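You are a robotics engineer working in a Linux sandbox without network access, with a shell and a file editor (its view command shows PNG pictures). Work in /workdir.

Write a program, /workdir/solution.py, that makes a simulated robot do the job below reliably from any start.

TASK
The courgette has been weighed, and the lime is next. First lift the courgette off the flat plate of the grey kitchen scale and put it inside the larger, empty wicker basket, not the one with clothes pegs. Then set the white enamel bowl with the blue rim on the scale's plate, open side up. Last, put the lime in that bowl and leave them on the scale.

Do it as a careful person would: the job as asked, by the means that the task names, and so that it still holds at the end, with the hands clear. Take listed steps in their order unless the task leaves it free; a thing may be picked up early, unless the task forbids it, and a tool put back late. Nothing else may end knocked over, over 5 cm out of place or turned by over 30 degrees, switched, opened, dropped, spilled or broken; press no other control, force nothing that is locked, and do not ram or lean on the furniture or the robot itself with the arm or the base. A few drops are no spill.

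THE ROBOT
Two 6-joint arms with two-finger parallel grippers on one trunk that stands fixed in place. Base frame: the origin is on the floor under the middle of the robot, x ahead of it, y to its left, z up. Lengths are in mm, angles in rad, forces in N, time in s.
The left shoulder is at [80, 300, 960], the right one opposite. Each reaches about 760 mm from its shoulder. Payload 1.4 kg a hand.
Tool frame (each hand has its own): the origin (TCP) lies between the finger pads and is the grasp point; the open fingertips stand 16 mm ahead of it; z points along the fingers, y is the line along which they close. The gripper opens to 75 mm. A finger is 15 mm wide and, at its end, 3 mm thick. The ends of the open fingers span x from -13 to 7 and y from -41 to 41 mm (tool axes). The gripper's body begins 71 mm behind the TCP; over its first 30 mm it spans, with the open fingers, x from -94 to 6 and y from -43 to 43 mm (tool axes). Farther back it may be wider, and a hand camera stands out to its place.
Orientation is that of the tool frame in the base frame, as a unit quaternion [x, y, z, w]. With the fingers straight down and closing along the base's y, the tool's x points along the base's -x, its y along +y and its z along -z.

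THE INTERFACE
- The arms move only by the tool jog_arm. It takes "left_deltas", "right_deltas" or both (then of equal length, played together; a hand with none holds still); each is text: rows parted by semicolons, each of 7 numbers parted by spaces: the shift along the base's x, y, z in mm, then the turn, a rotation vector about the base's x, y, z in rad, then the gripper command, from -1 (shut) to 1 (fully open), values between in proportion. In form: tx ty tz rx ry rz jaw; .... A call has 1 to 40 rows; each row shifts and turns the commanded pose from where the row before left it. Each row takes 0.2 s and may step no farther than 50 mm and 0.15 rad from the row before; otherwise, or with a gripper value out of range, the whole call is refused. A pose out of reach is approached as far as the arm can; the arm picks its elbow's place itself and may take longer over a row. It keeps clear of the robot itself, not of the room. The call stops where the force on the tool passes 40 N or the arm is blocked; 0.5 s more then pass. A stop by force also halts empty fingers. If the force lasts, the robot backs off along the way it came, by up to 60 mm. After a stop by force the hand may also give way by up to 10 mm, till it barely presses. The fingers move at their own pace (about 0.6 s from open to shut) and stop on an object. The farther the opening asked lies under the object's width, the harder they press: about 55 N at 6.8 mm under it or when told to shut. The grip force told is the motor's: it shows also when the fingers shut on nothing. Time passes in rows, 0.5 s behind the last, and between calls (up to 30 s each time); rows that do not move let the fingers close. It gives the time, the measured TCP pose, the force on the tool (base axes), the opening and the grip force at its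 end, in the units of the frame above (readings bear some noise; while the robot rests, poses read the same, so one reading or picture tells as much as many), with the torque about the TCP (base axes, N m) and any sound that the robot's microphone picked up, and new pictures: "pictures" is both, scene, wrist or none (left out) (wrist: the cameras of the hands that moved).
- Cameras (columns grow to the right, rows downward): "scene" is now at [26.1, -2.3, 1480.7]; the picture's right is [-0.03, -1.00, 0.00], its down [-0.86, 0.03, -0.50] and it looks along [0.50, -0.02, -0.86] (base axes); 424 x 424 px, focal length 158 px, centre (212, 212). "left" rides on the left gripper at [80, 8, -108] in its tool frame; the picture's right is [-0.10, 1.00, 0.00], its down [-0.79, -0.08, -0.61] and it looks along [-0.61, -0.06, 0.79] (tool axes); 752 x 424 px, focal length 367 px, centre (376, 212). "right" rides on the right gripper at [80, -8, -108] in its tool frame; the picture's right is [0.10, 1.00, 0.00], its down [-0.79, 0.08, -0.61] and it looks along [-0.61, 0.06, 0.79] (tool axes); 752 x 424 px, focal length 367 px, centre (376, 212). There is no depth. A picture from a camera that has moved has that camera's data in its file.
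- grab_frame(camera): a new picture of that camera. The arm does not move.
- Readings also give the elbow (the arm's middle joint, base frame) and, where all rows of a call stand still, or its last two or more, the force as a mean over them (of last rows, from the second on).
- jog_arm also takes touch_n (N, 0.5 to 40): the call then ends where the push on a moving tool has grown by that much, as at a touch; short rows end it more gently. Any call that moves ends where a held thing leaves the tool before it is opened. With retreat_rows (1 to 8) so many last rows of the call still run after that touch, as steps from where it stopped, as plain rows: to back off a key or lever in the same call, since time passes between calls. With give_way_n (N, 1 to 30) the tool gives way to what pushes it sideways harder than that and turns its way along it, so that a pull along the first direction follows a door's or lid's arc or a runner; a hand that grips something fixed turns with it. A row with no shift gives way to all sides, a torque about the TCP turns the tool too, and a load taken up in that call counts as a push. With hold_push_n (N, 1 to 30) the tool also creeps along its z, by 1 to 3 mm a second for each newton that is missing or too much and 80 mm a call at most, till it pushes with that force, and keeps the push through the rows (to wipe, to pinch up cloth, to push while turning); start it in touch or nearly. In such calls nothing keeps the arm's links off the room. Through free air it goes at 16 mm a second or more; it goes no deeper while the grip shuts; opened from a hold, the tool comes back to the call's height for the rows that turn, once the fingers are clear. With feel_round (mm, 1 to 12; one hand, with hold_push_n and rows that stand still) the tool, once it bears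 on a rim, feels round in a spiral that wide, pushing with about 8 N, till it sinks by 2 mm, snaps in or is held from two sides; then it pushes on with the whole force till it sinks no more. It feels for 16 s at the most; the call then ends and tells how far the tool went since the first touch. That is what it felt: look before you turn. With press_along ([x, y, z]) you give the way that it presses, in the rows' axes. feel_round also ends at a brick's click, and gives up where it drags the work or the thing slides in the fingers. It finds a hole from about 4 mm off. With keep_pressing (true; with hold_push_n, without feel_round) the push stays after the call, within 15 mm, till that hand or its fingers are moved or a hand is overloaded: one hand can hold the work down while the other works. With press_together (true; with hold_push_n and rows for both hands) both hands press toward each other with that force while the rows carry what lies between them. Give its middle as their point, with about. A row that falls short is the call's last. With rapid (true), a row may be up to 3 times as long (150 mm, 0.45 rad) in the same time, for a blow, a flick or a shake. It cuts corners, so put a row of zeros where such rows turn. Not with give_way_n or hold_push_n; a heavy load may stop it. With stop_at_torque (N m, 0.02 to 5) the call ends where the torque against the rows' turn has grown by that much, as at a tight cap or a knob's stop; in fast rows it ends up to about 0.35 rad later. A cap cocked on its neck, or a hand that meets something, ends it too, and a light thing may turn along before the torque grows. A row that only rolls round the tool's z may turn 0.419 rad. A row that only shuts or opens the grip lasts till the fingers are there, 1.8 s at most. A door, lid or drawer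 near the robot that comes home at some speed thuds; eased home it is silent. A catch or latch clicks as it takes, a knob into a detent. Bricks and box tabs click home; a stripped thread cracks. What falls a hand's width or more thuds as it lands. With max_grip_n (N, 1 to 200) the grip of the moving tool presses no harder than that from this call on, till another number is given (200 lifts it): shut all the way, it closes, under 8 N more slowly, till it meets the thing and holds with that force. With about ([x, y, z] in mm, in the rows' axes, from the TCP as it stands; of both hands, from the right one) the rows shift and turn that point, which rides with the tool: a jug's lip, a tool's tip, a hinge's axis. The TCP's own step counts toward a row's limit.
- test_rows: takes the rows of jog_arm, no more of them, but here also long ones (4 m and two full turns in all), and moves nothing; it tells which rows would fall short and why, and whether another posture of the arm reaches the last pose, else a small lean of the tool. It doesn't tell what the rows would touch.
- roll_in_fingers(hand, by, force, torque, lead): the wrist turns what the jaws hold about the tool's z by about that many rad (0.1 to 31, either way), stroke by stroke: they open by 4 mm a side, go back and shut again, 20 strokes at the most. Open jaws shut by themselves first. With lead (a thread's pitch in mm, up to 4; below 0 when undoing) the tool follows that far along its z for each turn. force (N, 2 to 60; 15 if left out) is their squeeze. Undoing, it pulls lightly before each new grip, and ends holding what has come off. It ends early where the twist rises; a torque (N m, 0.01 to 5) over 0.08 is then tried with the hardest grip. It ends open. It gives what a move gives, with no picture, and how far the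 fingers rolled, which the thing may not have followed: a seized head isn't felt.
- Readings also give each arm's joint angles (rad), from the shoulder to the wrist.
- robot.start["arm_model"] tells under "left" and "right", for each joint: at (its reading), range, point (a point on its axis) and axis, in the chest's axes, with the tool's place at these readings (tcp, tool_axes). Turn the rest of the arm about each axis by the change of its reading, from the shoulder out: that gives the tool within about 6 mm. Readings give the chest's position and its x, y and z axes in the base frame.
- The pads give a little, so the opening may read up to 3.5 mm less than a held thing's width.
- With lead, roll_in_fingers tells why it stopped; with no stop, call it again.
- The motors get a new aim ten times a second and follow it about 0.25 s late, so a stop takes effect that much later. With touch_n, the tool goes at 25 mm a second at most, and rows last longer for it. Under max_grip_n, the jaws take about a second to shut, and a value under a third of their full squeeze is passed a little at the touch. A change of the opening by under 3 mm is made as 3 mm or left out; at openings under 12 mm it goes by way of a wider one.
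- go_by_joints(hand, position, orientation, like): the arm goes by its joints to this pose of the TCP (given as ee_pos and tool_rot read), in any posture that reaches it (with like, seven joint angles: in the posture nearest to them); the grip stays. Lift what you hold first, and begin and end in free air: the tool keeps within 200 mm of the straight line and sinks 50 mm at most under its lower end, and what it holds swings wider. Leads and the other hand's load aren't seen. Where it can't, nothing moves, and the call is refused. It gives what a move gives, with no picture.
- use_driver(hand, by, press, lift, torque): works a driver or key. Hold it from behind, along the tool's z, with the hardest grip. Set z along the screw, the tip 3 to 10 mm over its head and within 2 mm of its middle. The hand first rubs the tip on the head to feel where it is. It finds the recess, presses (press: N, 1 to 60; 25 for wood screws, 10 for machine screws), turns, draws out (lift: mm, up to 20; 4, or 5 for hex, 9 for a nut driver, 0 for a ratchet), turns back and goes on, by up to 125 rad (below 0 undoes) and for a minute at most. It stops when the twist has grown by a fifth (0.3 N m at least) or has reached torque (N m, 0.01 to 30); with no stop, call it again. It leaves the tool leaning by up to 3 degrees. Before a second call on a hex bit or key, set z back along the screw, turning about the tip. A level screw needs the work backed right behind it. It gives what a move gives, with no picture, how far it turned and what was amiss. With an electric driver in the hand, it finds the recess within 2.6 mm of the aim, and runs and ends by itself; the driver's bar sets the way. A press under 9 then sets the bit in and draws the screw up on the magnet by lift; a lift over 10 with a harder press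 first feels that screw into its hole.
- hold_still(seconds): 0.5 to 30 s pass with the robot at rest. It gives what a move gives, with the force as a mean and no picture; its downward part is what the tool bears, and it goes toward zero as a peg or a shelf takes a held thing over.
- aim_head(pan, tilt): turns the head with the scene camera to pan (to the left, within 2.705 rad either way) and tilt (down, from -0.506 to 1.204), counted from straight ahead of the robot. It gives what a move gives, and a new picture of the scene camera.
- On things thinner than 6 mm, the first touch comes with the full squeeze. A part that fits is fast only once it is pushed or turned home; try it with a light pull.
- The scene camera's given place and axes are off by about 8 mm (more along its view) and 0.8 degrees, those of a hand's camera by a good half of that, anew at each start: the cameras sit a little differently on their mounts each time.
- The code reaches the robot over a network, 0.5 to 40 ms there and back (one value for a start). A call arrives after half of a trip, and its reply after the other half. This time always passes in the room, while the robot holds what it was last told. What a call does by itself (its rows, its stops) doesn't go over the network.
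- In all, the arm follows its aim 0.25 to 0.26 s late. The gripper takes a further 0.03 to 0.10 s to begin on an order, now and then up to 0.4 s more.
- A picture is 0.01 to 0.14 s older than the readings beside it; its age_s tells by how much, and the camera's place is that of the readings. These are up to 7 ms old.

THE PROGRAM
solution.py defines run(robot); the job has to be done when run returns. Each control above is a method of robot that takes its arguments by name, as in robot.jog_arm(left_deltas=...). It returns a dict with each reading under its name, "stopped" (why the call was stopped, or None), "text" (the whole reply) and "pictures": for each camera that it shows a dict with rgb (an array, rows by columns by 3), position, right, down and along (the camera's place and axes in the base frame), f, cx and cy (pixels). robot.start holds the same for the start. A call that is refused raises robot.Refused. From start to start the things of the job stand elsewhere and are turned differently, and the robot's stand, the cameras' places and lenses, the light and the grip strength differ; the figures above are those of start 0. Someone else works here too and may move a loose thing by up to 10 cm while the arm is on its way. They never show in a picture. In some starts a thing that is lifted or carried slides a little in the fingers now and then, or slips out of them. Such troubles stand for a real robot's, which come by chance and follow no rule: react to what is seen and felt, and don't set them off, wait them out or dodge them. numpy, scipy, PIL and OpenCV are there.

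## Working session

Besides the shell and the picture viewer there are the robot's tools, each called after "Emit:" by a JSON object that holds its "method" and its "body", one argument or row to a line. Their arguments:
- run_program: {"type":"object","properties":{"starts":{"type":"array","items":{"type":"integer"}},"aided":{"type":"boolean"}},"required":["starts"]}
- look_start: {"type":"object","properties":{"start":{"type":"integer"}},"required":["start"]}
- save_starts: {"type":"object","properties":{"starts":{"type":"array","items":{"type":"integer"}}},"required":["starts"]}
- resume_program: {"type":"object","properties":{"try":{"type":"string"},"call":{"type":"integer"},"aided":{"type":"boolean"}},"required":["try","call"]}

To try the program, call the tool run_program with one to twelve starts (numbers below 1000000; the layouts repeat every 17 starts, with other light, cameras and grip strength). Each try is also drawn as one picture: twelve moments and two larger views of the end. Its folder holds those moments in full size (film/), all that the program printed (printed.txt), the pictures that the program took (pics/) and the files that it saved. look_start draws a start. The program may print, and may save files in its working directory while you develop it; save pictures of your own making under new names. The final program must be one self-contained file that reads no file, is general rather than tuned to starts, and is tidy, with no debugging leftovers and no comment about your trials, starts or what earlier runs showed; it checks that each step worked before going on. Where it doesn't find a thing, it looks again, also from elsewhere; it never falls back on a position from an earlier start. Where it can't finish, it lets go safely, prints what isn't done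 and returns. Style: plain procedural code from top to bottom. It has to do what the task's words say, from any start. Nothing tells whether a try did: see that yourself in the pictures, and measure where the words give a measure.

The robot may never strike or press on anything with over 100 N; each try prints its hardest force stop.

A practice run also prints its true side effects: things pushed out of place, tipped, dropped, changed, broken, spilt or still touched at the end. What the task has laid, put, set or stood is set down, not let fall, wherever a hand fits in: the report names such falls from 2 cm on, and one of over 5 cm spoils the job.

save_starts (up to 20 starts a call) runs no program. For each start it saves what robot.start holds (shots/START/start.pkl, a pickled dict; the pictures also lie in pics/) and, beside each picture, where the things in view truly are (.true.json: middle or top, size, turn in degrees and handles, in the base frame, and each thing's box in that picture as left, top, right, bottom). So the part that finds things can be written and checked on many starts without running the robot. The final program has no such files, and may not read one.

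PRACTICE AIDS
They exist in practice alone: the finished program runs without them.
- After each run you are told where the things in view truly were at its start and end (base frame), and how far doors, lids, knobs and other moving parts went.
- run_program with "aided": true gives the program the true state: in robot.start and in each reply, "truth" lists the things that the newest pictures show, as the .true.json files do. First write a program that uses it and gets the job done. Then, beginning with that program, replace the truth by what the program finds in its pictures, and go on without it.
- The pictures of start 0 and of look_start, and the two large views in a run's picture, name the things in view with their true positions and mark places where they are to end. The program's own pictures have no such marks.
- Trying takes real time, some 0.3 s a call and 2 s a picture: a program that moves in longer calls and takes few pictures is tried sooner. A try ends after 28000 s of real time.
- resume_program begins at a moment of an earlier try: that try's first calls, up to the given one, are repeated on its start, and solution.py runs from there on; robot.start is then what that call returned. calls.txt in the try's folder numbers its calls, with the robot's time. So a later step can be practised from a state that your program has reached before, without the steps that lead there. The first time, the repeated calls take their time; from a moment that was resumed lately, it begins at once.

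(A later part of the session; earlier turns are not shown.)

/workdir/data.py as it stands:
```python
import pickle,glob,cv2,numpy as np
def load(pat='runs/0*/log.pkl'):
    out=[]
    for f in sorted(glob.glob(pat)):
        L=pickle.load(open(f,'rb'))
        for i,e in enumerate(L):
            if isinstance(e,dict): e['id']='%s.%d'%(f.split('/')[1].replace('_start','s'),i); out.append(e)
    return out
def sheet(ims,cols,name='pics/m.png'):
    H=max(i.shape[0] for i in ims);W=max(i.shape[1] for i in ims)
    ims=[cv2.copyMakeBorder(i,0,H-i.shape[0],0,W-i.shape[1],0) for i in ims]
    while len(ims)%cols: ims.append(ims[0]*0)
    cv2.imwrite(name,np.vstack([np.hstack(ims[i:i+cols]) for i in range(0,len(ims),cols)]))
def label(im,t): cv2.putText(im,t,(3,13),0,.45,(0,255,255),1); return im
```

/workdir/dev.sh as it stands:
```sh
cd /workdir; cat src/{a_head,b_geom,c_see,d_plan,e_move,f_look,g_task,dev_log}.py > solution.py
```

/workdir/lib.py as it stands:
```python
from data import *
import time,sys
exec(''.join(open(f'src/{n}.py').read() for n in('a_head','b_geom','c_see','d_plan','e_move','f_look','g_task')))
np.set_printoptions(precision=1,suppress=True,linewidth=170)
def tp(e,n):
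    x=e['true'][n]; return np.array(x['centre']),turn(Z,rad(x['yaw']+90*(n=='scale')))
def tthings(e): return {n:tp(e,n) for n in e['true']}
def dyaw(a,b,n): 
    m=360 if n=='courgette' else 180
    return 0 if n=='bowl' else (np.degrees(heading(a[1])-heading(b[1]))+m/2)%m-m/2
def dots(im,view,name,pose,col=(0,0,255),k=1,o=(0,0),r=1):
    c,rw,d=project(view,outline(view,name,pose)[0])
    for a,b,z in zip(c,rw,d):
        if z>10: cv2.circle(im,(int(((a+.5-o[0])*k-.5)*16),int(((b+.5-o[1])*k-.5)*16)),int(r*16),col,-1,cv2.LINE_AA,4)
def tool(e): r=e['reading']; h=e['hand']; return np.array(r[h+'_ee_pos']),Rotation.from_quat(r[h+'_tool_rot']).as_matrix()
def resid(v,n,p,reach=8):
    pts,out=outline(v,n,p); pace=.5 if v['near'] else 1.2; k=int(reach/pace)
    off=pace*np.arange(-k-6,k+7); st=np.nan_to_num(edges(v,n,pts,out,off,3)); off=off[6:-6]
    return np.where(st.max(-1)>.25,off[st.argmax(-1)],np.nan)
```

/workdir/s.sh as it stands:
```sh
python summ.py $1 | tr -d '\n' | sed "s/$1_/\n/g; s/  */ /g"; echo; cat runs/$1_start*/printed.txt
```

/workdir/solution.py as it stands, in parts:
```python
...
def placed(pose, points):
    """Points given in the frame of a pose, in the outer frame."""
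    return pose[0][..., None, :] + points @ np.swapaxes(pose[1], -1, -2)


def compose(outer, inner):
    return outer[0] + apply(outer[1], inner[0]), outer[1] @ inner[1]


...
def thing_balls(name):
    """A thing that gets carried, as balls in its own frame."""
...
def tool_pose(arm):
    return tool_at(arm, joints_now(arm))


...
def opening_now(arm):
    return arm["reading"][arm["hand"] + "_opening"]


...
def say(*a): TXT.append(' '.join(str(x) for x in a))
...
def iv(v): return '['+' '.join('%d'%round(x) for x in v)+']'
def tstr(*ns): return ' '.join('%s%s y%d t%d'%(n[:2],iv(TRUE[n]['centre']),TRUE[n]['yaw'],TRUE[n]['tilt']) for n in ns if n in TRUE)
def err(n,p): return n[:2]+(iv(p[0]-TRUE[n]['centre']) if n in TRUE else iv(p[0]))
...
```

Emit:
{"method": "run_program", "body": {
  "starts": [2001,2002,2003,2004,2005,2006,2007,2008,2009,2010,2011,2012],
  "aided": false
}}

```text
start 2001: the program ran to its end; ended at 173 s after 99 calls; force stops 0; side effects: none; picture: runs/017_start2001/film.png
truly, at the start (base frame, mm): courgette middle [500.0, -21.0, 966.0], turned -90.0 degrees; mending basket middle [506.0, -352.0, 965.0], turned -19.0 degrees; enamel bowl middle [504.0, 432.0, 961.0], turned 26.0 degrees; kitchen scale pan top [508.0, -21.0, 943.0], turned -90.0 degrees; lime middle [414.0, 169.0, 948.0], turned 179.0 degrees; kitchen scale middle [490.0, -21.0, 934.0], turned -90.0 degrees; card laundry ticket middle [660.0, 310.0, 925.0], turned -90.0 degrees; laundry pod middle [684.0, -170.0, 933.0], turned -76.0 degrees; cells drawer middle [667.0, 295.0, 772.0], slid to 0.0 (shut 0.0, open 460.0); pegs drawer middle [667.0, -360.0, 772.0], slid to 0.2 (shut 0.0, open 460.0); leak alarm middle [483.0, 750.0, 938.0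], turned -90.0 degrees; card laundry ticket middle [720.0, 310.0, 925.0], turned -95.0 degrees
truly, at the end (base frame, mm): courgette middle [509.0, -368.0, 955.0], turned -170.0 degrees; mending basket middle [506.0, -352.0, 965.0], turned -19.0 degrees; enamel bowl middle [515.0, -25.0, 979.0], turned 32.0 degrees; kitchen scale pan top [508.0, -21.0, 943.0], turned -90.0 degrees; lime middle [529.0, -23.0, 971.0], turned -175.0 degrees; rechargeable cell middle [461.0, 591.0, 932.0], turned -96.0 degrees; rechargeable cell middle [511.0, 591.0, 932.0], turned -89.0 degrees
truly, parts that move: cells drawer slides from 0 (shut) to 460 (open) mm: 0 at the start, 0 to 0 on the way, 0 at the end; pegs drawer slides from 0 (shut) to 460 (open) mm: 0.2 at the start, 0.2 to 0.2 on the way, 0.2 at the end; peg leg ck turns from 0 (shut) to 17 (open) degrees: -0 at the start, -0 to -0 on the way, -0 at the end; peg leg cn turns from 0 (shut) to 17 (open) degrees: -0 at the start, -0 to -0 on the way, -0 at the end; peg leg cl turns from 0 (shut) to 17 (open) degrees: -0 at the start, -0 to -0 on the way, -0 at the end; peg leg co turns from 0 (shut) to 17 (open) degrees: -0 at the start, -0 to -0 on the way, -0 at the end; kitchen scale tare button slides from 0 (shut) to 2 (open) mm: -0 at the start, -0 to -0 on the way, -0 at the end; moisture meter switch turns from 0 (shut) to 36 (open) degrees: -0 at the start, -0 to -0 on the way, -0 at the end

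start 2002: the program ran to its end; ended at 178 s after 96 calls; force stops 0; side effects: none; picture: runs/017_start2002/film.png
truly, at the start (base frame, mm): courgette middle [600.0, 21.0, 966.0], turned -90.0 degrees; mending basket middle [584.0, -340.0, 965.0], turned -54.0 degrees; enamel bowl middle [600.0, 353.0, 961.0], turned -87.0 degrees; kitchen scale pan top [608.0, 21.0, 943.0], turned -90.0 degrees; lime middle [574.0, 178.0, 948.0], turned -51.0 degrees; kitchen scale middle [590.0, 21.0, 934.0], turned -90.0 degrees; card laundry ticket middle [760.0, 310.0, 925.0], turned -90.0 degrees; cells drawer middle [767.0, 295.0, 772.0], slid to 0.0 (shut 0.0, open 460.0); card laundry ticket middle [820.0, 310.0, 925.0], turned -95.0 degrees
truly, at the end (base frame, mm): courgette middle [593.0, -423.0, 954.0], turned 153.0 degrees; mending basket middle [601.0, -413.0, 965.0], turned -55.0 degrees; enamel bowl middle [619.0, 17.0, 979.0], turned -61.0 degrees; lime middle [649.0, 10.0, 970.0], turned -56.0 degrees
truly, parts that move: cells drawer slides from 0 (shut) to 460 (open) mm: 0 at the start, 0 to 0 on the way, 0 at the end; peg leg co turns from 0 (shut) to 17 (open) degrees: -0 at the start, -0 to -0 on the way, -0 at the end; pegs drawer slides from 0 (shut) to 460 (open) mm: 0.2 at the start, 0.2 to 0.2 on the way, 0.2 at the end; kitchen scale tare button slides from 0 (shut) to 2 (open) mm: -0 at the start, -0 to -0 on the way, -0 at the end; peg leg ck turns from 0 (shut) to 17 (open) degrees: -0 at the start, -0 to -0 on the way, -0 at the end; peg leg cl turns from 0 (shut) to 17 (open) degrees: -0 at the start, -0 to -0 on the way, -0 at the end; peg leg cn turns from 0 (shut) to 17 (open) degrees: -0 at the start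, -0 to -0 on the way, -0 at the end; pods drawer slides from 0 (shut) to 460 (open) mm: 0 at the start, 0 to 0 on the way, 0 at the end

start 2003: the program ran to its end; ended at 175 s after 97 calls; force stops 0; side effects: none; picture: runs/017_start2003/film.png
truly, at the start (base frame, mm): courgette middle [600.0, -95.0, 966.0], turned -90.0 degrees; mending basket middle [566.0, -341.0, 965.0], turned -7.0 degrees; enamel bowl middle [562.0, 330.0, 961.0], turned -168.0 degrees; kitchen scale pan top [608.0, -95.0, 943.0], turned -90.0 degrees; lime middle [638.0, 85.0, 948.0], turned 24.0 degrees; kitchen scale middle [590.0, -95.0, 934.0], turned -90.0 degrees; rechargeable cell middle [561.0, 591.0, 932.0], turned -96.0 degrees; rechargeable cell middle [611.0, 591.0, 932.0], turned -89.0 degrees
truly, at the end (base frame, mm): courgette middle [570.0, -351.0, 955.0], turned -158.0 degrees; mending basket middle [566.0, -340.0, 965.0], turned -6.0 degrees; enamel bowl middle [591.0, -87.0, 979.0], turned 180.0 degrees; kitchen scale pan top [608.0, -95.0, 943.0], turned -90.0 degrees; lime middle [600.0, -93.0, 970.0], turned -31.0 degrees; rechargeable cell middle [561.0, 591.0, 932.0], turned -96.0 degrees
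truly, parts that move: pegs drawer slides from 0 (shut) to 460 (open) mm: 0.2 at the start, 0.2 to 0.2 on the way, 0.2 at the end; peg leg ck turns from 0 (shut) to 17 (open) degrees: -0 at the start, -0 to -0 on the way, -0 at the end; peg leg cn turns from 0 (shut) to 17 (open) degrees: -0 at the start, -0 to -0 on the way, -0 at the end; peg leg cl turns from 0 (shut) to 17 (open) degrees: -0 at the start, -0 to -0 on the way, -0 at the end; kitchen scale tare button slides from 0 (shut) to 2 (open) mm: -0 at the start, -0 to -0 on the way, -0 at the end; moisture meter switch turns from 0 (shut) to 36 (open) degrees: -0 at the start, -0 to -0 on the way, -0 at the end; peg leg co turns from 0 (shut) to 17 (open) degrees: -0 at the start, -0 to -0 on the way, -0 at the end; cells drawer slides from 0 (shut) to 460 (open) mm: 0 at the start, 0 to 0 on the way, 0 at the end

start 2004: the program ran to its end; ended at 165 s after 92 calls; force stops 0; side effects: none; picture: runs/017_start2004/film.png
truly, at the start (base frame, mm): courgette middle [500.0, -22.0, 966.0], turned -90.0 degrees; mending basket middle [494.0, -342.0, 965.0], turned -155.0 degrees; enamel bowl middle [507.0, 420.0, 961.0], turned 60.0 degrees; kitchen scale pan top [508.0, -22.0, 943.0], turned -90.0 degrees; lime middle [465.0, 156.0, 948.0], turned 62.0 degrees; card laundry ticket middle [660.0, 410.0, 925.0], turned -90.0 degrees; kitchen scale middle [490.0, -22.0, 934.0], turned -90.0 degrees; card laundry ticket middle [720.0, 410.0, 925.0], turned -95.0 degrees; cells drawer middle [667.0, 395.0, 772.0], slid to 0.0 (shut 0.0, open 460.0)
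truly, at the end (base frame, mm): courgette middle [491.0, -342.0, 954.0], turned -126.0 degrees; mending basket middle [493.0, -343.0, 965.0], turned -155.0 degrees; enamel bowl middle [514.0, -33.0, 979.0], turned 53.0 degrees; kitchen scale pan top [508.0, -22.0, 943.0], turned -90.0 degrees; lime middle [535.0, -34.0, 970.0], turned 53.0 degrees; rechargeable cell middle [461.0, 691.0, 932.0], turned -96.0 degrees; rechargeable cell middle [511.0, 691.0, 932.0], turned -89.0 degrees; leak alarm middle [483.0, 850.0, 938.0], turned -90.0 degrees; yellow duster middle [533.0, -811.0, 926.0], its own corners [[414.0, -731.0, 926.0], [449.0, -925.0, 926.0], [645.0, -890.0, 926.0], [610.0, -696.0, 926.0]], 100% lying open
truly, parts that move: cells drawer slides from 0 (shut) to 460 (open) mm: 0 at the start, 0 to 0 on the way, 0 at the end; pegs drawer slides from 0 (shut) to 460 (open) mm: 0.2 at the start, 0.2 to 0.2 on the way, 0.2 at the end; kitchen scale tare button slides from 0 (shut) to 2 (open) mm: -0 at the start, -0 to -0 on the way, -0 at the end; peg leg cn turns from 0 (shut) to 17 (open) degrees: -0 at the start, -0 to -0 on the way, -0 at the end; peg leg ck turns from 0 (shut) to 17 (open) degrees: -0 at the start, -0 to -0 on the way, -0 at the end; peg leg cl turns from 0 (shut) to 17 (open) degrees: -0 at the start, -0 to -0 on the way, -0 at the end; moisture meter switch turns from 0 (shut) to 36 (open) degrees: -0 at the start, -0 to -0 on the way, -0 at the end; peg leg co turns from 0 (shut) to 17 (open) degrees: -0 at the start, -0 to -0 on the way, -0 at the end

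start 2005: the program ran to its end; ended at 97 s after 48 calls; force stops 0; side effects: none; picture: runs/017_start2005/film.png
truly, at the start (base frame, mm): courgette middle [600.0, 19.0, 966.0], turned -90.0 degrees; mending basket middle [613.0, -306.0, 965.0], turned 104.0 degrees; enamel bowl middle [597.0, 398.0, 961.0], turned 40.0 degrees; kitchen scale pan top [608.0, 19.0, 943.0], turned -90.0 degrees; lime middle [569.0, 199.0, 948.0], turned -1.0 degrees; kitchen scale middle [590.0, 19.0, 934.0], turned -90.0 degrees; card laundry ticket middle [760.0, 310.0, 925.0], turned -90.0 degrees; cells drawer middle [767.0, 295.0, 772.0], slid to 0.0 (shut 0.0, open 460.0); pegs drawer middle [767.0, -360.0, 772.0], slid to 0.2 (shut 0.0, open 460.0); laundry pod middle [784.0, -170.0, 933.0], turned -76.0 degrees; card laundry ticket middle [820.0, 310.0, 925.0], turned -95.0 degrees
truly, at the end (base frame, mm): courgette middle [685.0, -262.0, 1000.0], turned 67.0 degrees; mending basket middle [633.0, -338.0, 965.0], turned 92.0 degrees; enamel bowl middle [597.0, 398.0, 961.0], turned 40.0 degrees; kitchen scale pan top [608.0, 19.0, 943.0], turned -90.0 degrees; lime middle [569.0, 199.0, 948.0], turned -1.0 degrees; rechargeable cell middle [561.0, 591.0, 932.0], turned -96.0 degrees
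truly, parts that move: cells drawer slides from 0 (shut) to 460 (open) mm: 0 at the start, 0 to 0 on the way, 0 at the end; pegs drawer slides from 0 (shut) to 460 (open) mm: 0.2 at the start, 0.2 to 0.2 on the way, 0.2 at the end; kitchen scale tare button slides from 0 (shut) to 2 (open) mm: -0 at the start, -0 to -0 on the way, -0 at the end; peg leg ck turns from 0 (shut) to 17 (open) degrees: -0 at the start, -0 to -0 on the way, -0 at the end; peg leg cl turns from 0 (shut) to 17 (open) degrees: -0 at the start, -0 to -0 on the way, -0 at the end
Not done: the courgette is not in the basket.
Not done: the bowl is not on the scale.
Not done: the lime is not in the bowl.

start 2006: the program ran to its end; ended at 171 s after 97 calls; force stops 0; side effects: none; picture: runs/017_start2006/film.png
truly, at the start (base frame, mm): courgette middle [550.0, -59.0, 966.0], turned -90.0 degrees; mending basket middle [551.0, -457.0, 965.0], turned -32.0 degrees; enamel bowl middle [531.0, 295.0, 961.0], turned -26.0 degrees; kitchen scale pan top [558.0, -59.0, 943.0], turned -90.0 degrees; lime middle [510.0, 100.0, 948.0], turned 39.0 degrees; kitchen scale middle [540.0, -59.0, 934.0], turned -90.0 degrees; card laundry ticket middle [710.0, 360.0, 925.0], turned -90.0 degrees; pegs drawer middle [717.0, -310.0, 772.0], slid to 0.2 (shut 0.0, open 460.0); cells drawer middle [717.0, 345.0, 772.0], slid to 0.0 (shut 0.0, open 460.0); rechargeable cell middle [561.0, 641.0, 932.0], turned -89.0 degrees
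truly, at the end (base frame, mm): courgette middle [544.0, -458.0, 954.0], turned 117.0 degrees; mending basket middle [551.0, -457.0, 965.0], turned -32.0 degrees; enamel bowl middle [566.0, -62.0, 979.0], turned -31.0 degrees; kitchen scale pan top [558.0, -59.0, 943.0], turned -90.0 degrees; lime middle [573.0, -57.0, 970.0], turned 43.0 degrees; rechargeable cell middle [511.0, 641.0, 932.0], turned -96.0 degrees; rechargeable cell middle [561.0, 641.0, 932.0], turned -89.0 degrees
truly, parts that move: pegs drawer slides from 0 (shut) to 460 (open) mm: 0.2 at the start, 0.2 to 0.2 on the way, 0.2 at the end; cells drawer slides from 0 (shut) to 460 (open) mm: 0 at the start, 0 to 0 on the way, 0 at the end; peg leg co turns from 0 (shut) to 17 (open) degrees: -0 at the start, -0 to -0 on the way, -0 at the end; peg leg cn turns from 0 (shut) to 17 (open) degrees: -0 at the start, -0 to -0 on the way, -0 at the end; kitchen scale tare button slides from 0 (shut) to 2 (open) mm: -0 at the start, -0 to -0 on the way, -0 at the end; moisture meter switch turns from 0 (shut) to 36 (open) degrees: -0 at the start, -0 to -0 on the way, -0 at the end; peg leg cl turns from 0 (shut) to 17 (open) degrees: -0 at the start, -0 to -0 on the way, -0 at the end; label printer print button slides from 0 (shut) to 3 (open) mm: -0 at the start, -0 to -0 on the way, -0 at the end

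start 2007: the program ran to its end; ended at 237 s after 130 calls; force stops 0; side effects: none; picture: runs/017_start2007/film.png
truly, at the start (base frame, mm): courgette middle [600.0, -89.0, 966.0], turned -90.0 degrees; mending basket middle [592.0, -397.0, 965.0], turned -103.0 degrees; enamel bowl middle [553.0, 324.0, 961.0], turned 16.0 degrees; kitchen scale pan top [608.0, -89.0, 943.0], turned -90.0 degrees; lime middle [501.0, 55.0, 948.0], turned 5.0 degrees; kitchen scale middle [590.0, -89.0, 934.0], turned -90.0 degrees; rechargeable cell middle [561.0, 591.0, 932.0], turned -96.0 degrees; pegs drawer middle [767.0, -360.0, 772.0], slid to 0.2 (shut 0.0, open 460.0); laundry pod middle [784.0, -170.0, 933.0], turned -76.0 degrees; rechargeable cell middle [611.0, 591.0, 932.0], turned -89.0 degrees; laundry pod middle [710.0, -259.0, 583.0], turned -90.0 degrees
truly, at the end (base frame, mm): courgette middle [610.0, -476.0, 954.0], turned -120.0 degrees; mending basket middle [597.0, -471.0, 965.0], turned -103.0 degrees; enamel bowl middle [614.0, -89.0, 979.0], turned 2.0 degrees; kitchen scale pan top [608.0, -89.0, 943.0], turned -90.0 degrees; lime middle [636.0, -75.0, 970.0], turned 3.0 degrees; rechargeable cell middle [561.0, 591.0, 932.0], turned -96.0 degrees
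truly, parts that move: pegs drawer slides from 0 (shut) to 460 (open) mm: 0.2 at the start, 0.2 to 0.2 on the way, 0.2 at the end; kitchen scale tare button slides from 0 (shut) to 2 (open) mm: -0 at the start, -0 to -0 on the way, -0 at the end; peg leg cn turns from 0 (shut) to 17 (open) degrees: -0 at the start, -0 to -0 on the way, -0 at the end; peg leg ck turns from 0 (shut) to 17 (open) degrees: -0 at the start, -0 to -0 on the way, -0 at the end; peg leg cl turns from 0 (shut) to 17 (open) degrees: -0 at the start, -0 to -0 on the way, -0 at the end; peg leg co turns from 0 (shut) to 17 (open) degrees: -0 at the start, -0 to -0 on the way, -0 at the end; moisture meter switch turns from 0 (shut) to 36 (open) degrees: -0 at the start, -0 to -0 on the way, -0 at the end; cells drawer slides from 0 (shut) to 460 (open) mm: 0 at the start, 0 to 0 on the way, 0 at the end

start 2008: the program ran to its end; ended at 181 s after 101 calls; force stops 0; side effects: none; picture: runs/017_start2008/film.png
truly, at the start (base frame, mm): courgette middle [650.0, 43.0, 966.0], turned -90.0 degrees; mending basket middle [635.0, -298.0, 965.0], turned 30.0 degrees; enamel bowl middle [676.0, 450.0, 961.0], turned 3.0 degrees; kitchen scale pan top [658.0, 43.0, 943.0], turned -90.0 degrees; lime middle [546.0, 179.0, 948.0], turned -113.0 degrees; kitchen scale middle [640.0, 43.0, 934.0], turned -90.0 degrees; card laundry ticket middle [810.0, 360.0, 925.0], turned -90.0 degrees; rechargeable cell middle [661.0, 641.0, 932.0], turned -89.0 degrees; cells drawer middle [817.0, 345.0, 772.0], slid to 0.0 (shut 0.0, open 460.0)
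truly, at the end (base frame, mm): courgette middle [653.0, -335.0, 954.0], turned -137.0 degrees; mending basket middle [646.0, -321.0, 965.0], turned 25.0 degrees; enamel bowl middle [659.0, 39.0, 979.0], turned -15.0 degrees; kitchen scale pan top [658.0, 43.0, 943.0], turned -90.0 degrees; lime middle [675.0, 19.0, 970.0], turned 152.0 degrees
truly, parts that move: cells drawer slides from 0 (shut) to 460 (open) mm: 0 at the start, 0 to 0 on the way, 0 at the end; peg leg cn turns from 0 (shut) to 17 (open) degrees: -0 at the start, -0 to -0 on the way, -0 at the end; peg leg cl turns from 0 (shut) to 17 (open) degrees: -0 at the start, -0 to -0 on the way, -0 at the end; peg leg co turns from 0 (shut) to 17 (open) degrees: -0 at the start, -0 to -0 on the way, -0 at the end; pegs drawer slides from 0 (shut) to 460 (open) mm: 0.2 at the start, 0.2 to 0.2 on the way, 0.2 at the end; kitchen scale tare button slides from 0 (shut) to 2 (open) mm: -0 at the start, -0 to -0 on the way, -0 at the end; peg leg ck turns from 0 (shut) to 17 (open) degrees: -0 at the start, -0 to -0 on the way, -0 at the end; pods drawer slides from 0 (shut) to 460 (open) mm: 0 at the start, 0 to 0 on the way, 0 at the end

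start 2009: the program ran to its end; ended at 265 s after 140 calls; force stops 0; side effects: none; picture: runs/017_start2009/film.png
truly, at the start (base frame, mm): courgette middle [550.0, -95.0, 966.0], turned -90.0 degrees; mending basket middle [545.0, -411.0, 965.0], turned 160.0 degrees; enamel bowl middle [494.0, 330.0, 961.0], turned 106.0 degrees; kitchen scale pan top [558.0, -95.0, 943.0], turned -90.0 degrees; lime middle [608.0, 78.0, 948.0], turned 118.0 degrees; kitchen scale middle [540.0, -95.0, 934.0], turned -90.0 degrees; rechargeable cell middle [561.0, 591.0, 932.0], turned -89.0 degrees; card laundry ticket middle [710.0, 310.0, 925.0], turned -90.0 degrees; cells drawer middle [717.0, 295.0, 772.0], slid to 0.0 (shut 0.0, open 460.0); pegs drawer middle [717.0, -360.0, 772.0], slid to 0.2 (shut 0.0, open 460.0); laundry pod middle [734.0, -170.0, 933.0], turned -76.0 degrees
truly, at the end (base frame, mm): courgette middle [549.0, -416.0, 953.0], turned -168.0 degrees; mending basket middle [546.0, -411.0, 965.0], turned 160.0 degrees; enamel bowl middle [559.0, -94.0, 979.0], turned 89.0 degrees; kitchen scale pan top [558.0, -95.0, 943.0], turned -90.0 degrees; lime middle [575.0, -107.0, 970.0], turned 128.0 degrees; rechargeable cell middle [511.0, 591.0, 932.0], turned -96.0 degrees; leak alarm middle [533.0, 750.0, 938.0], turned -90.0 degrees; rechargeable cell middle [561.0, 591.0, 932.0], turned -89.0 degrees
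truly, parts that move: cells drawer slides from 0 (shut) to 460 (open) mm: 0 at the start, 0 to 0 on the way, 0 at the end; pegs drawer slides from 0 (shut) to 460 (open) mm: 0.2 at the start, 0.2 to 0.2 on the way, 0.2 at the end; peg leg cn turns from 0 (shut) to 17 (open) degrees: -0 at the start, -0 to -0 on the way, -0 at the end; peg leg co turns from 0 (shut) to 17 (open) degrees: -0 at the start, -0 to -0 on the way, -0 at the end; kitchen scale tare button slides from 0 (shut) to 2 (open) mm: -0 at the start, -0 to -0 on the way, -0 at the end; moisture meter switch turns from 0 (shut) to 36 (open) degrees: -0 at the start, -0 to -0 on the way, -0 at the end; peg leg ck turns from 0 (shut) to 17 (open) degrees: -0 at the start, -0 to -0 on the way, -0 at the end; peg leg cl turns from 0 (shut) to 17 (open) degrees: -0 at the start, -0 to -0 on the way, -0 at the end

start 2010: the program ran to its end; ended at 172 s after 99 calls; force stops 0; side effects: none; picture: runs/017_start2010/film.png
truly, at the start (base frame, mm): courgette middle [600.0, -34.0, 966.0], turned -90.0 degrees; mending basket middle [558.0, -346.0, 965.0], turned 79.0 degrees; enamel bowl middle [614.0, 368.0, 961.0], turned 152.0 degrees; kitchen scale pan top [608.0, -34.0, 943.0], turned -90.0 degrees; lime middle [612.0, 117.0, 948.0], turned 160.0 degrees; card laundry ticket middle [760.0, 260.0, 925.0], turned -90.0 degrees; kitchen scale middle [590.0, -34.0, 934.0], turned -90.0 degrees; cells drawer middle [767.0, 245.0, 772.0], slid to 0.0 (shut 0.0, open 460.0); card laundry ticket middle [820.0, 260.0, 925.0], turned -95.0 degrees; leak alarm middle [583.0, 700.0, 938.0], turned -90.0 degrees
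truly, at the end (base frame, mm): courgette middle [566.0, -356.0, 954.0], turned -128.0 degrees; mending basket middle [560.0, -346.0, 965.0], turned 79.0 degrees; enamel bowl middle [613.0, -34.0, 979.0], turned 131.0 degrees; kitchen scale pan top [608.0, -34.0, 943.0], turned -90.0 degrees; lime middle [631.0, -42.0, 970.0], turned 179.0 degrees; rechargeable cell middle [561.0, 541.0, 932.0], turned -96.0 degrees
truly, parts that move: cells drawer slides from 0 (shut) to 460 (open) mm: 0 at the start, 0 to 0 on the way, 0 at the end; peg leg cl turns from 0 (shut) to 17 (open) degrees: -0 at the start, -0 to -0 on the way, -0 at the end; peg leg co turns from 0 (shut) to 17 (open) degrees: -0 at the start, -0 to -0 on the way, -0 at the end; pegs drawer slides from 0 (shut) to 460 (open) mm: 0.2 at the start, 0.2 to 0.2 on the way, 0.2 at the end; kitchen scale tare button slides from 0 (shut) to 2 (open) mm: -0 at the start, -0 to -0 on the way, -0 at the end; peg leg ck turns from 0 (shut) to 17 (open) degrees: -0 at the start, -0 to -0 on the way, -0 at the end; pods drawer slides from 0 (shut) to 460 (open) mm: 0 at the start, 0 to 0 on the way, 0 at the end; moisture meter switch turns from 0 (shut) to 36 (open) degrees: -0 at the start, -0 to -0 on the way, -0 at the end

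start 2011: the program ran to its end; ended at 178 s after 102 calls; force stops 0; side effects: none; picture: runs/017_start2011/film.png
truly, at the start (base frame, mm): courgette middle [585.0, 0.0, 966.0], turned -90.0 degrees; mending basket middle [549.0, -360.0, 965.0], turned 12.0 degrees; enamel bowl middle [500.0, 366.0, 961.0], turned -11.0 degrees; kitchen scale pan top [593.0, 0.0, 943.0], turned -90.0 degrees; lime middle [550.0, 176.0, 948.0], turned 0.0 degrees; rechargeable cell middle [511.0, 641.0, 932.0], turned -96.0 degrees; kitchen scale middle [575.0, 0.0, 934.0], turned -90.0 degrees; card laundry ticket middle [710.0, 360.0, 925.0], turned -90.0 degrees; pegs drawer middle [717.0, -310.0, 772.0], slid to 0.2 (shut 0.0, open 460.0); cells drawer middle [717.0, 345.0, 772.0], slid to 0.0 (shut 0.0, open 460.0); rechargeable cell middle [561.0, 641.0, 932.0], turned -89.0 degrees
truly, at the end (base frame, mm): courgette middle [559.0, -370.0, 955.0], turned -134.0 degrees; mending basket middle [549.0, -360.0, 965.0], turned 12.0 degrees; enamel bowl middle [600.0, -1.0, 979.0], turned -16.0 degrees; kitchen scale pan top [593.0, 0.0, 943.0], turned -90.0 degrees; lime middle [634.0, -9.0, 970.0], turned -21.0 degrees; rechargeable cell middle [511.0, 641.0, 932.0], turned -96.0 degrees; rechargeable cell middle [561.0, 641.0, 932.0], turned -89.0 degrees; leak alarm middle [533.0, 800.0, 938.0], turned -90.0 degrees
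truly, parts that move: pegs drawer slides from 0 (shut) to 460 (open) mm: 0.2 at the start, 0.2 to 0.2 on the way, 0.2 at the end; cells drawer slides from 0 (shut) to 460 (open) mm: 0 at the start, 0 to 0 on the way, 0 at the end; kitchen scale tare button slides from 0 (shut) to 2 (open) mm: -0 at the start, -0 to -0 on the way, -0 at the end; peg leg cn turns from 0 (shut) to 17 (open) degrees: -0 at the start, -0 to -0 on the way, -0 at the end; peg leg ck turns from 0 (shut) to 17 (open) degrees: -0 at the start, -0 to -0 on the way, -0 at the end; peg leg cl turns from 0 (shut) to 17 (open) degrees: -0 at the start, -0 to -0 on the way, -0 at the end; peg leg co turns from 0 (shut) to 17 (open) degrees: -0 at the start, -0 to -0 on the way, -0 at the end; moisture meter switch turns from 0 (shut) to 36 (open) degrees: -0 at the start, -0 to -0 on the way, -0 at the end

start 2012: the program ran to its end; ended at 168 s after 98 calls; force stops 0; side effects: none; picture: runs/017_start2012/film.png
truly, at the start (base frame, mm): courgette middle [600.0, -124.0, 966.0], turned -90.0 degrees; mending basket middle [590.0, -459.0, 965.0], turned -135.0 degrees; enamel bowl middle [565.0, 230.0, 961.0], turned 130.0 degrees; kitchen scale pan top [608.0, -124.0, 943.0], turned -90.0 degrees; lime middle [501.0, 13.0, 948.0], turned 177.0 degrees; kitchen scale middle [590.0, -124.0, 934.0], turned -90.0 degrees; card laundry ticket middle [760.0, 310.0, 925.0], turned -90.0 degrees; cells drawer middle [767.0, 295.0, 772.0], slid to 0.0 (shut 0.0, open 460.0); pegs drawer middle [767.0, -360.0, 772.0], slid to 0.2 (shut 0.0, open 460.0); laundry pod middle [784.0, -170.0, 933.0], turned -76.0 degrees; card laundry ticket middle [820.0, 310.0, 925.0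], turned -95.0 degrees
truly, at the end (base frame, mm): courgette middle [596.0, -458.0, 957.0], turned -95.0 degrees; mending basket middle [590.0, -459.0, 965.0], turned -135.0 degrees; enamel bowl middle [611.0, -126.0, 979.0], turned 110.0 degrees; kitchen scale pan top [608.0, -124.0, 943.0], turned -90.0 degrees; lime middle [616.0, -127.0, 970.0], turned -167.0 degrees; rechargeable cell middle [561.0, 591.0, 932.0], turned -96.0 degrees
truly, parts that move: cells drawer slides from 0 (shut) to 460 (open) mm: 0 at the start, 0 to 0 on the way, 0 at the end; pegs drawer slides from 0 (shut) to 460 (open) mm: 0.2 at the start, 0.2 to 0.2 on the way, 0.2 at the end; peg leg cn turns from 0 (shut) to 17 (open) degrees: -0 at the start, -0 to -0 on the way, -0 at the end; peg leg ck turns from 0 (shut) to 17 (open) degrees: -0 at the start, -0 to -0 on the way, -0 at the end; peg leg co turns from 0 (shut) to 17 (open) degrees: -0 at the start, -0 to -0 on the way, -0 at the end; kitchen scale tare button slides from 0 (shut) to 2 (open) mm: -0 at the start, -0 to -0 on the way, -0 at the end; peg leg cl turns from 0 (shut) to 17 (open) degrees: -0 at the start, -0 to -0 on the way, -0 at the end; moisture meter switch turns from 0 (shut) to 36 (open) degrees: -0 at the start, -0 to -0 on the way, -0 at the end
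```

```bash
cd /workdir && bash s.sh 017
```

```text
start2001 co: op41.1 low5 rel bo: op2.7 low4 rel li: op47.4 low-4 rel
start2002 co: op40.1 moved-ba low2 rel bo: op2.8 slid16/1 low4 rel li: op45.2 slid2/16 low1 rel
start2003 co: op41.2 low-4 rel bo: op3.0 low6 rel li: op44.2 low2 rel
start2004 co: op40.9 low-6 rel bo: op2.7 low3 rel li: op45.4 low-4 rel
start2005 co: op42.4 moved-ba low5 rel co: co: co: co: co:
start2006 co: op40.6 low-4 rel bo: op3.1 low-0 rel li: op44.5 slid5/17 low-11 rel
start2007 co: op41.4 moved-ba low-6 rel co: op42.2 low-2 rel bo: op3.8 low4 rel li: op44.5 slid3/16 low-6 rel
start2008 co: op39.8 moved-ba low8 rel bo: op2.7 low0 rel li: op44.0 low1 rel
start2009 co: op40.8 STOP(travel the held thing left t) rel co: op40.8 STOP(travel the held thing left t) rel co: op43.2 low-4 rel bo: op7.8 low1 rel li: op44.8 low-8 rel
start2010 co: op40.8 low9 rel bo: op8.8 low-0 rel li: op46.6 low-2 rel
start2011 co: op41.6 low-1 rel bo: op6.0 low1 rel li: op44.2 low-12 rel
start2012 co: op40.7 low2 rel bo: op3.8 low2 rel li: op43.7 slid2/13 low-5 rel
Not done: the courgette is not in the basket.
Not done: the bowl is not on the scale.
Not done: the lime is not in the bowl.
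```

```bash
cd /workdir && grep -v "true\|park\|clear_view" runs/017_start2005/log.txt | awk '/lift<pick/{p=1} p' | head -44 | cut -c1-150; echo ======; grep -v "true\|park\|clear_view" runs/017_start2007/log.txt | awk '/lift<pick/{p=1} p' | head -36 | cut -c1-150
```

```text
 46.6 r lift<pick 7 [589 31 978] lag [-5 -5 -34] op 41.9 20  
    grip co[590 22 975] y-98 t3 dip-3 in hand [8 0 -3] was [8 0 -3] turned 0 mer 
 51.0 r travel<hover 16 [584 -291 1066] lag [-5 7 -21] op 40.0 19  
 52.1 r settle<hover 3 [587 -300 1073] lag [-10 5 -12] op 40.0 20  
 53.1 r settle<hover 2 [594 -300 1069] lag [-9 3 -9] op 40.0 19  
    near head ba[610 -325 976] y92 t0 agr 0.46 mer 0.46
    head says moved ba[622 -332 965]
 56.0 r travel<hover 5 [607 -318 1061] lag [-8 6 -3] op 39.8 18  
 57.1 r settle<hover 3 [617 -324 1049] lag [-7 6 -9] op 39.8 18  
    near head ba[622 -332 967] y90 t0 agr 0.45 mer 0.42
    grip co[614 -332 1048] y-120 t16 dip14 in hand [8 0 -3] was [8 0 -3] turned 0 mer -0.16 -0.02 -0.04 -0.02 -0.04 0.07 
    near hand sc[592 17 926] y-1 t1 agr 0.13 mer 0.09
    near hand ba[630 -339 961] y88 t1 agr 0.22 mer 0.21
    hand True bias [-7 -2 6 16 13 -20] ba[626 -336 965] bo[599 405 960] sc[584 20 934] li[568 204 948]
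 60.8 r travel<hover 5 [616 -324 1053] lag [-5 5 -4] op 39.8 18  
 61.9 r settle<hover 3 [621 -328 1046] lag [-6 5 -5] op 39.8 18  
  lower to [629 -328 965] tilt 31 lean -27 slant  17 thing at [626 -337 965] held err co[618 -336 1045]
 64.1 r lift<lower 6 [633 -333 1010] lag [-1 0 6] op 39.5 20  
 66.2 r lift<lower 8 [640 -341 978] lag [5 -8 16] op 39.6 21  
 67.4 r lift<lower 3 [641 -341 970] lag [6 -8 18] op 39.5 20  
  lowered 5 held err co[638 -349 970] 
 68.5 r lift<let_go 3 [640 -341 971] lag [6 -8 6] op 39.5 21  
 69.8 r set_fingers<let_go 3 [634 -338 961] lag [-1 -5 -4] op 61.5 0  
 71.2 r slide<let_go 4 [622 -337 986] lag [0 -2 -12] op 61.5 0  
    any head ba[615 -332 976] y91 t0 agr 0.67 mer 0.51
SURVEY ba[628 -339 965] bo[599 405 960] sc[585 20 934] co[736 -296 948] li[568 204 948]
=== move courgette
  plan left courgette inf
  plan right courgette inf
    any head ba[615 -332 976] y91 t0 agr 0.67 mer 0.51
SURVEY ba[628 -339 965] bo[599 405 960] sc[585 20 934] co[736 -296 948] li[568 203 948]
=== move courgette
  plan left courgette inf
  plan right courgette inf
    any head ba[616 -332 976] y91 t0 agr 0.67 mer 0.50
SURVEY ba[628 -339 965] bo[599 405 960] sc[585 20 934] co[736 -296 948] li[568 204 948]
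=== move courgette
  plan left courgette inf
  plan right courgette inf
    any head ba[616 -332 976] y91 t0 agr 0.67 mer 0.50
SURVEY ba[628 -339 965] bo[599 405 960] sc[585 20 934] co[733 -299 951] li[568 204 948]
=== move courgette
  plan left courgette inf
  plan right courgette inf
======
 46.0 r lift<pick 7 [602 -79 981] lag [-4 -4 -29] op 41.4 21  
    grip co[600 -91 981] y-98 t2 dip-2 in hand [10 0 -8] was [10 0 -8] turned 0 mer 
 49.9 r travel<hover 16 [585 -384 1065] lag [-3 3 -23] op 41.4 21  
 50.8 r settle<hover 2 [589 -388 1067] lag [-7 3 -22] op 41.4 22  
 51.7 r settle<hover 2 [593 -389 1069] lag [-8 2 -18] op 41.4 21  
    near head ba[608 -398 975] y71 t0 agr 0.18 mer 0.01
    head says moved ba[636 -443 965]
 57.1 r travel<hover 16 [594 -81 1005] lag [-6 -7 -15] op 41.0 21  
 58.2 r settle<hover 3 [602 -75 999] lag [-5 -8 -16] op 41.0 20  
  lower to [603 -74 975] tilt 48 lean -19 slant  45 thing at [603 -86 973] held err co[602 -88 998]
 59.3 r lift<lower 3 [603 -73 987] lag [-6 -7 -10] op 41.0 20  
 60.5 r lift<lower 3 [605 -73 982] lag [-4 -6 -7] op 41.0 20  
 61.6 r lift<lower 3 [606 -72 976] lag [-3 -5 -5] op 41.0 20  
 62.7 r lift<lower 3 [607 -71 971] lag [-3 -5 -3] op 41.0 20  
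 63.8 r lift<lower 3 [608 -72 969] lag [-2 -5 2] op 41.0 20  
  lowered -6 held err co[608 -84 967] 
 65.1 r set_fingers<let_go 3 [612 -69 972] lag [2 -2 5] op 62.3 0  
 66.5 r slide<let_go 4 [603 -84 980] lag [-1 0 -16] op 62.3 0  
SURVEY ba[600 -467 965] bo[565 328 960] sc[594 -90 934] co[611 -84 966] li[509 56 948]
=== move courgette
  plan left courgette inf
  plan right courgette 25.3 [611 -68 968] tilt 44 lean -21 slant  40
 82.9 r travel<go_over 13 [544 -411 1119] lag [0 -1 4] op 62.3 0  
    near head ba[597 -464 967] y76 t0 agr 0.48 mer 0.37
    near hand sc[594 -90 934] y0 t0 agr 0.00 mer 0.00
    near hand ba[592 -472 959] y76 t1 agr 0.56 mer 0.56
    hand True bias [-7 -3 0 4 4 -26] ba[598 -468 965] bo[566 330 960] sc[594 -90 934] co[611 -83 966] li[509 57 948]
  plan right courgette 25.3 [611 -67 968] tilt 44 lean -21 slant  40
 92.4 r travel<line_up 29 [580 -114 1028] lag [-1 -4 6] op 74.9 0  
    near head co[612 -79 967] y-91 t0 agr 0.41 mer 0.38
    near hand sc[597 -86 938] y0 t0 agr 0.42 mer 0.41
    near hand co[611 -76 968] y-92 t0 agr 0.67 mer 0.65
    hand True bias [-8 -2 3 4 2 -26] ba[597 -469 965] bo[567 331 960] sc[595 -89 934] co[611 -82 966] li[509 58 948]
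  follow [611 -66 969] tilt 44 lean -21 slant  40
 95.8 r slide<line_up 5 [593 -90 994] lag [-3 -4 2] op 74.9 0  
 96.7 r settle<line_up 2 [596 -89 998] lag [-1 -2 2] op 74.9 0  
```

```bash
cd /workdir && python - <<'E'
from data import *
for s in (2005,2007):
    print(s,[(i,e['kind'][0],e['who'][:10]) for i,e in enumerate(load(f'runs/017_start{s}/log.pkl'))][:16])
E
```

```text
2005 [(0, 'h', 'survey'), (1, 'h', 'check_from'), (2, 'c', 'check_from'), (3, 'h', 'check_from'), (4, 'c', 'check_from'), (5, 'h', 'check_from'), (6, 'c', 'check_from'), (7, 'c', 'pick'), (8, 'h', 'check_from'), (9, 'h', 'check_from'), (10, 'c', 'check_from'), (11, 'h', 'survey'), (12, 'h', 'survey'), (13, 'h', 'survey'), (14, 'h', 'survey'), (15, 'h', 'survey')]
2007 [(0, 'h', 'survey'), (1, 'h', 'check_from'), (2, 'c', 'check_from'), (3, 'h', 'check_from'), (4, 'c', 'check_from'), (5, 'h', 'check_from'), (6, 'c', 'check_from'), (7, 'c', 'pick'), (8, 'h', 'check_from'), (9, 'h', 'survey'), (10, 'h', 'check_from'), (11, 'c', 'check_from'), (12, 'h', 'check_from'), (13, 'c', 'check_from'), (14, 'h', 'check_from'), (15, 'c', 'check_from')]
```

```bash
cd /workdir && python show.py 017s2005.7 017s2005.9 017s2005.10 017s2005.11 017s2007.8 017s2005.6
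```

```text
(no output)
```

View /workdir/pics/m.png

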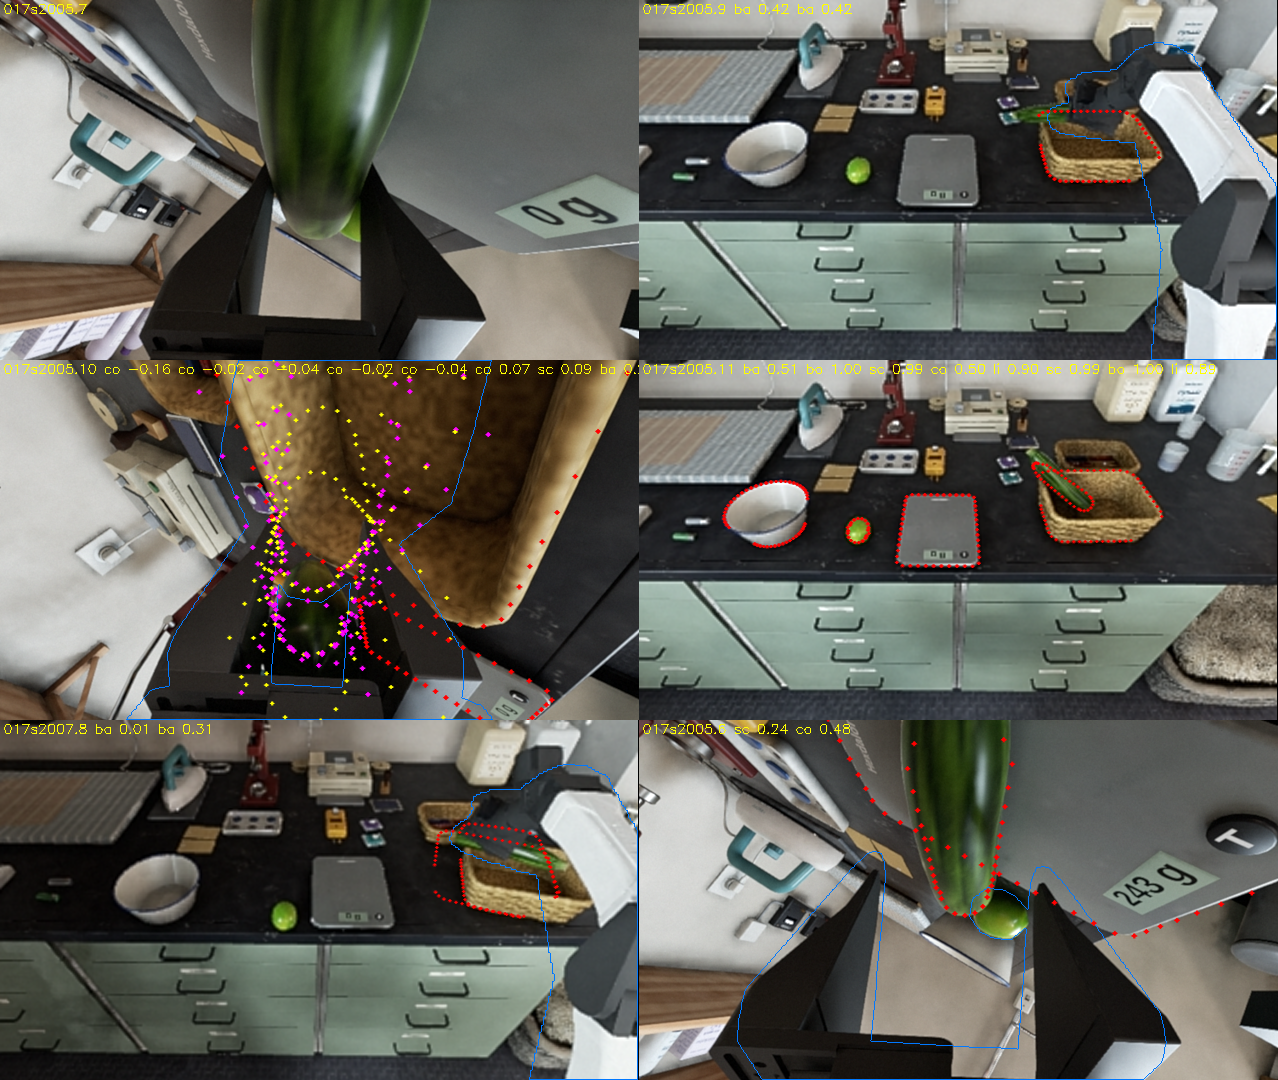

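```bash
cd /workdir && cat > src/x_split.py <<'E'
_sr=send_rows
def send_rows(arm,deltas,**k):
    if not arm['held'] or len(deltas)<10: return _sr(arm,deltas,**k)
    for i in range(0,len(deltas),2):
        ok=_sr(arm,deltas[i:i+2],**k); TXT.pop()
        p=compose(tool_pose(arm),arm['held'][1]); B=thing_balls('courgette'); Tb=TRUE['basket']
        say('SPLIT',i,'tool',iv(tool_pose(arm)[0]),'op',opening_now(arm),'model foot %.0f'%(placed(p,B[:,:3])[:,2]-B[:,3]).min(),'dip %.0f'%np.degrees(np.arcsin(p[1][2,0])),'err',err('courgette',p),'true',tstr('courgette'),TRUE['courgette']['foot_top_z'],tstr('basket'))
        if not ok: return False
    raise RuntimeError('end of experiment')
E
bash dev.sh; cat src/x_split.py >> solution.py
```

```text
(no output)
```

Emit:
{"method": "run_program", "body": {
  "starts": [2005,2008],
  "aided": true
}}

```text
start 2005: the program ran to its end; ended at 51 s after 31 calls; force stops 0; side effects: courgette is still touched; picture: runs/018_start2005/film.png
truly, at the start (base frame, mm): courgette middle [600.0, 19.0, 966.0], turned -90.0 degrees; mending basket middle [613.0, -306.0, 965.0], turned 104.0 degrees; enamel bowl middle [597.0, 398.0, 961.0], turned 40.0 degrees; kitchen scale pan top [608.0, 19.0, 943.0], turned -90.0 degrees; lime middle [569.0, 199.0, 948.0], turned -1.0 degrees; kitchen scale middle [590.0, 19.0, 934.0], turned -90.0 degrees; card laundry ticket middle [760.0, 310.0, 925.0], turned -90.0 degrees; cells drawer middle [767.0, 295.0, 772.0], slid to 0.0 (shut 0.0, open 460.0); pegs drawer middle [767.0, -360.0, 772.0], slid to 0.2 (shut 0.0, open 460.0); laundry pod middle [784.0, -170.0, 933.0], turned -76.0 degrees; card laundry ticket middle [820.0, 310.0, 925.0], turned -95.0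 degrees
truly, at the end (base frame, mm): courgette middle [588.0, -310.0, 1067.0], turned -105.0 degrees; mending basket middle [613.0, -306.0, 965.0], turned 104.0 degrees; enamel bowl middle [597.0, 398.0, 961.0], turned 40.0 degrees; kitchen scale pan top [608.0, 19.0, 943.0], turned -90.0 degrees; lime middle [569.0, 199.0, 948.0], turned -1.0 degrees; laundry pod middle [784.0, -170.0, 933.0], turned -76.0 degrees; peg basket middle [840.0, -410.0, 950.0], turned -90.0 degrees; laundry pod middle [856.0, -172.0, 933.0], turned -74.0 degrees; kitchen scale middle [590.0, 19.0, 934.0], turned -90.0 degrees; pegs drawer middle [767.0, -360.0, 772.0], slid to 0.2 (shut 0.0, open 460.0); ink pad middle [960.0, -230.0, 931.0], turned -86.0 degrees; moisture meter middle [843.0, 39.0, 938.0], turned -90.0 degrees; rechargeable cell middle [561.0, 591.0, 932.0], turned -96.0 degrees
truly, parts that move: cells drawer slides from 0 (shut) to 460 (open) mm: 0 at the start, 0 to 0 on the way, 0 at the end; pegs drawer slides from 0 (shut) to 460 (open) mm: 0.2 at the start, 0.2 to 0.2 on the way, 0.2 at the end; kitchen scale tare button slides from 0 (shut) to 2 (open) mm: -0 at the start, -0 to -0 on the way, -0 at the end; peg leg ck turns from 0 (shut) to 17 (open) degrees: -0 at the start, -0 to -0 on the way, -0 at the end; peg leg cl turns from 0 (shut) to 17 (open) degrees: -0 at the start, -0 to -0 on the way, -0 at the end
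CRASH  corners + droop * RAISE, 25 if arm["held"] else 40) else None
                          ~~~^^^^^^^^^^^^^^^^^^^^^^^^^^^^^^^^^^^^^^^^^^^^^^^^^^^^^^^^^
  File "solution.py", line 712, in jog
    return send_rows(arm, step_between(tool_at(arm, path[:-1]), tool_at(arm, path[1:])))
  File "solution.py", line 1274, in send_rows
    raise RuntimeError('end of experiment')
RuntimeError: end of experiment

start 2008: the program ran to its end; ended at 53 s after 32 calls; force stops 0; side effects: mending basket was pushed out of place; courgette is still touched; picture: runs/018_start2008/film.png
truly, at the start (base frame, mm): courgette middle [650.0, 43.0, 966.0], turned -90.0 degrees; mending basket middle [635.0, -298.0, 965.0], turned 30.0 degrees; enamel bowl middle [676.0, 450.0, 961.0], turned 3.0 degrees; kitchen scale pan top [658.0, 43.0, 943.0], turned -90.0 degrees; lime middle [546.0, 179.0, 948.0], turned -113.0 degrees; kitchen scale middle [640.0, 43.0, 934.0], turned -90.0 degrees; card laundry ticket middle [810.0, 360.0, 925.0], turned -90.0 degrees; rechargeable cell middle [661.0, 641.0, 932.0], turned -89.0 degrees; cells drawer middle [817.0, 345.0, 772.0], slid to 0.0 (shut 0.0, open 460.0)
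truly, at the end (base frame, mm): courgette middle [634.0, -284.0, 1045.0], turned -131.0 degrees; mending basket middle [634.0, -350.0, 965.0], turned 20.0 degrees; enamel bowl middle [676.0, 450.0, 961.0], turned 3.0 degrees; kitchen scale pan top [658.0, 43.0, 943.0], turned -90.0 degrees; lime middle [546.0, 179.0, 948.0], turned -113.0 degrees; peg basket middle [890.0, -360.0, 950.0], turned -90.0 degrees; laundry pod middle [834.0, -120.0, 933.0], turned -76.0 degrees; kitchen scale tare button middle [554.0, -12.0, 944.0], slid to -0.0 (shut 0.0, open 2.0); peg leg cl middle [916.0, -316.0, 936.0], turned to -0.0 degrees (shut 0.0, open 17.0); peg leg co middle [920.0, -396.0, 936.0], turned to -0.0 degrees (shut 0.0, open 17.0); pegs drawer middle [817.0, -310.0, 772.0], slid to 0.2 (shut 0.0, open 460.0); laundry pod middle [906.0, -122.0, 933.0], turned -74.0 degrees; kitchen scale middle [640.0, 43.0, 934.0], turned -90.0 degrees; ink pad middle [1010.0, -180.0, 931.0], turned -86.0 degrees
truly, parts that move: cells drawer slides from 0 (shut) to 460 (open) mm: 0 at the start, 0 to 0 on the way, 0 at the end; peg leg cl turns from 0 (shut) to 17 (open) degrees: -0 at the start, -0 to -0 on the way, -0 at the end; peg leg co turns from 0 (shut) to 17 (open) degrees: -0 at the start, -0 to -0 on the way, -0 at the end; pegs drawer slides from 0 (shut) to 460 (open) mm: 0.2 at the start, 0.2 to 0.2 on the way, 0.2 at the end; kitchen scale tare button slides from 0 (shut) to 2 (open) mm: -0 at the start, -0 to -0 on the way, -0 at the end; peg leg ck turns from 0 (shut) to 17 (open) degrees: -0 at the start, -0 to -0 on the way, -0 at the end
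CRASH  corners + droop * RAISE, 25 if arm["held"] else 40) else None
                          ~~~^^^^^^^^^^^^^^^^^^^^^^^^^^^^^^^^^^^^^^^^^^^^^^^^^^^^^^^^^
  File "solution.py", line 712, in jog
    return send_rows(arm, step_between(tool_at(arm, path[:-1]), tool_at(arm, path[1:])))
  File "solution.py", line 1274, in send_rows
    raise RuntimeError('end of experiment')
RuntimeError: end of experiment
```

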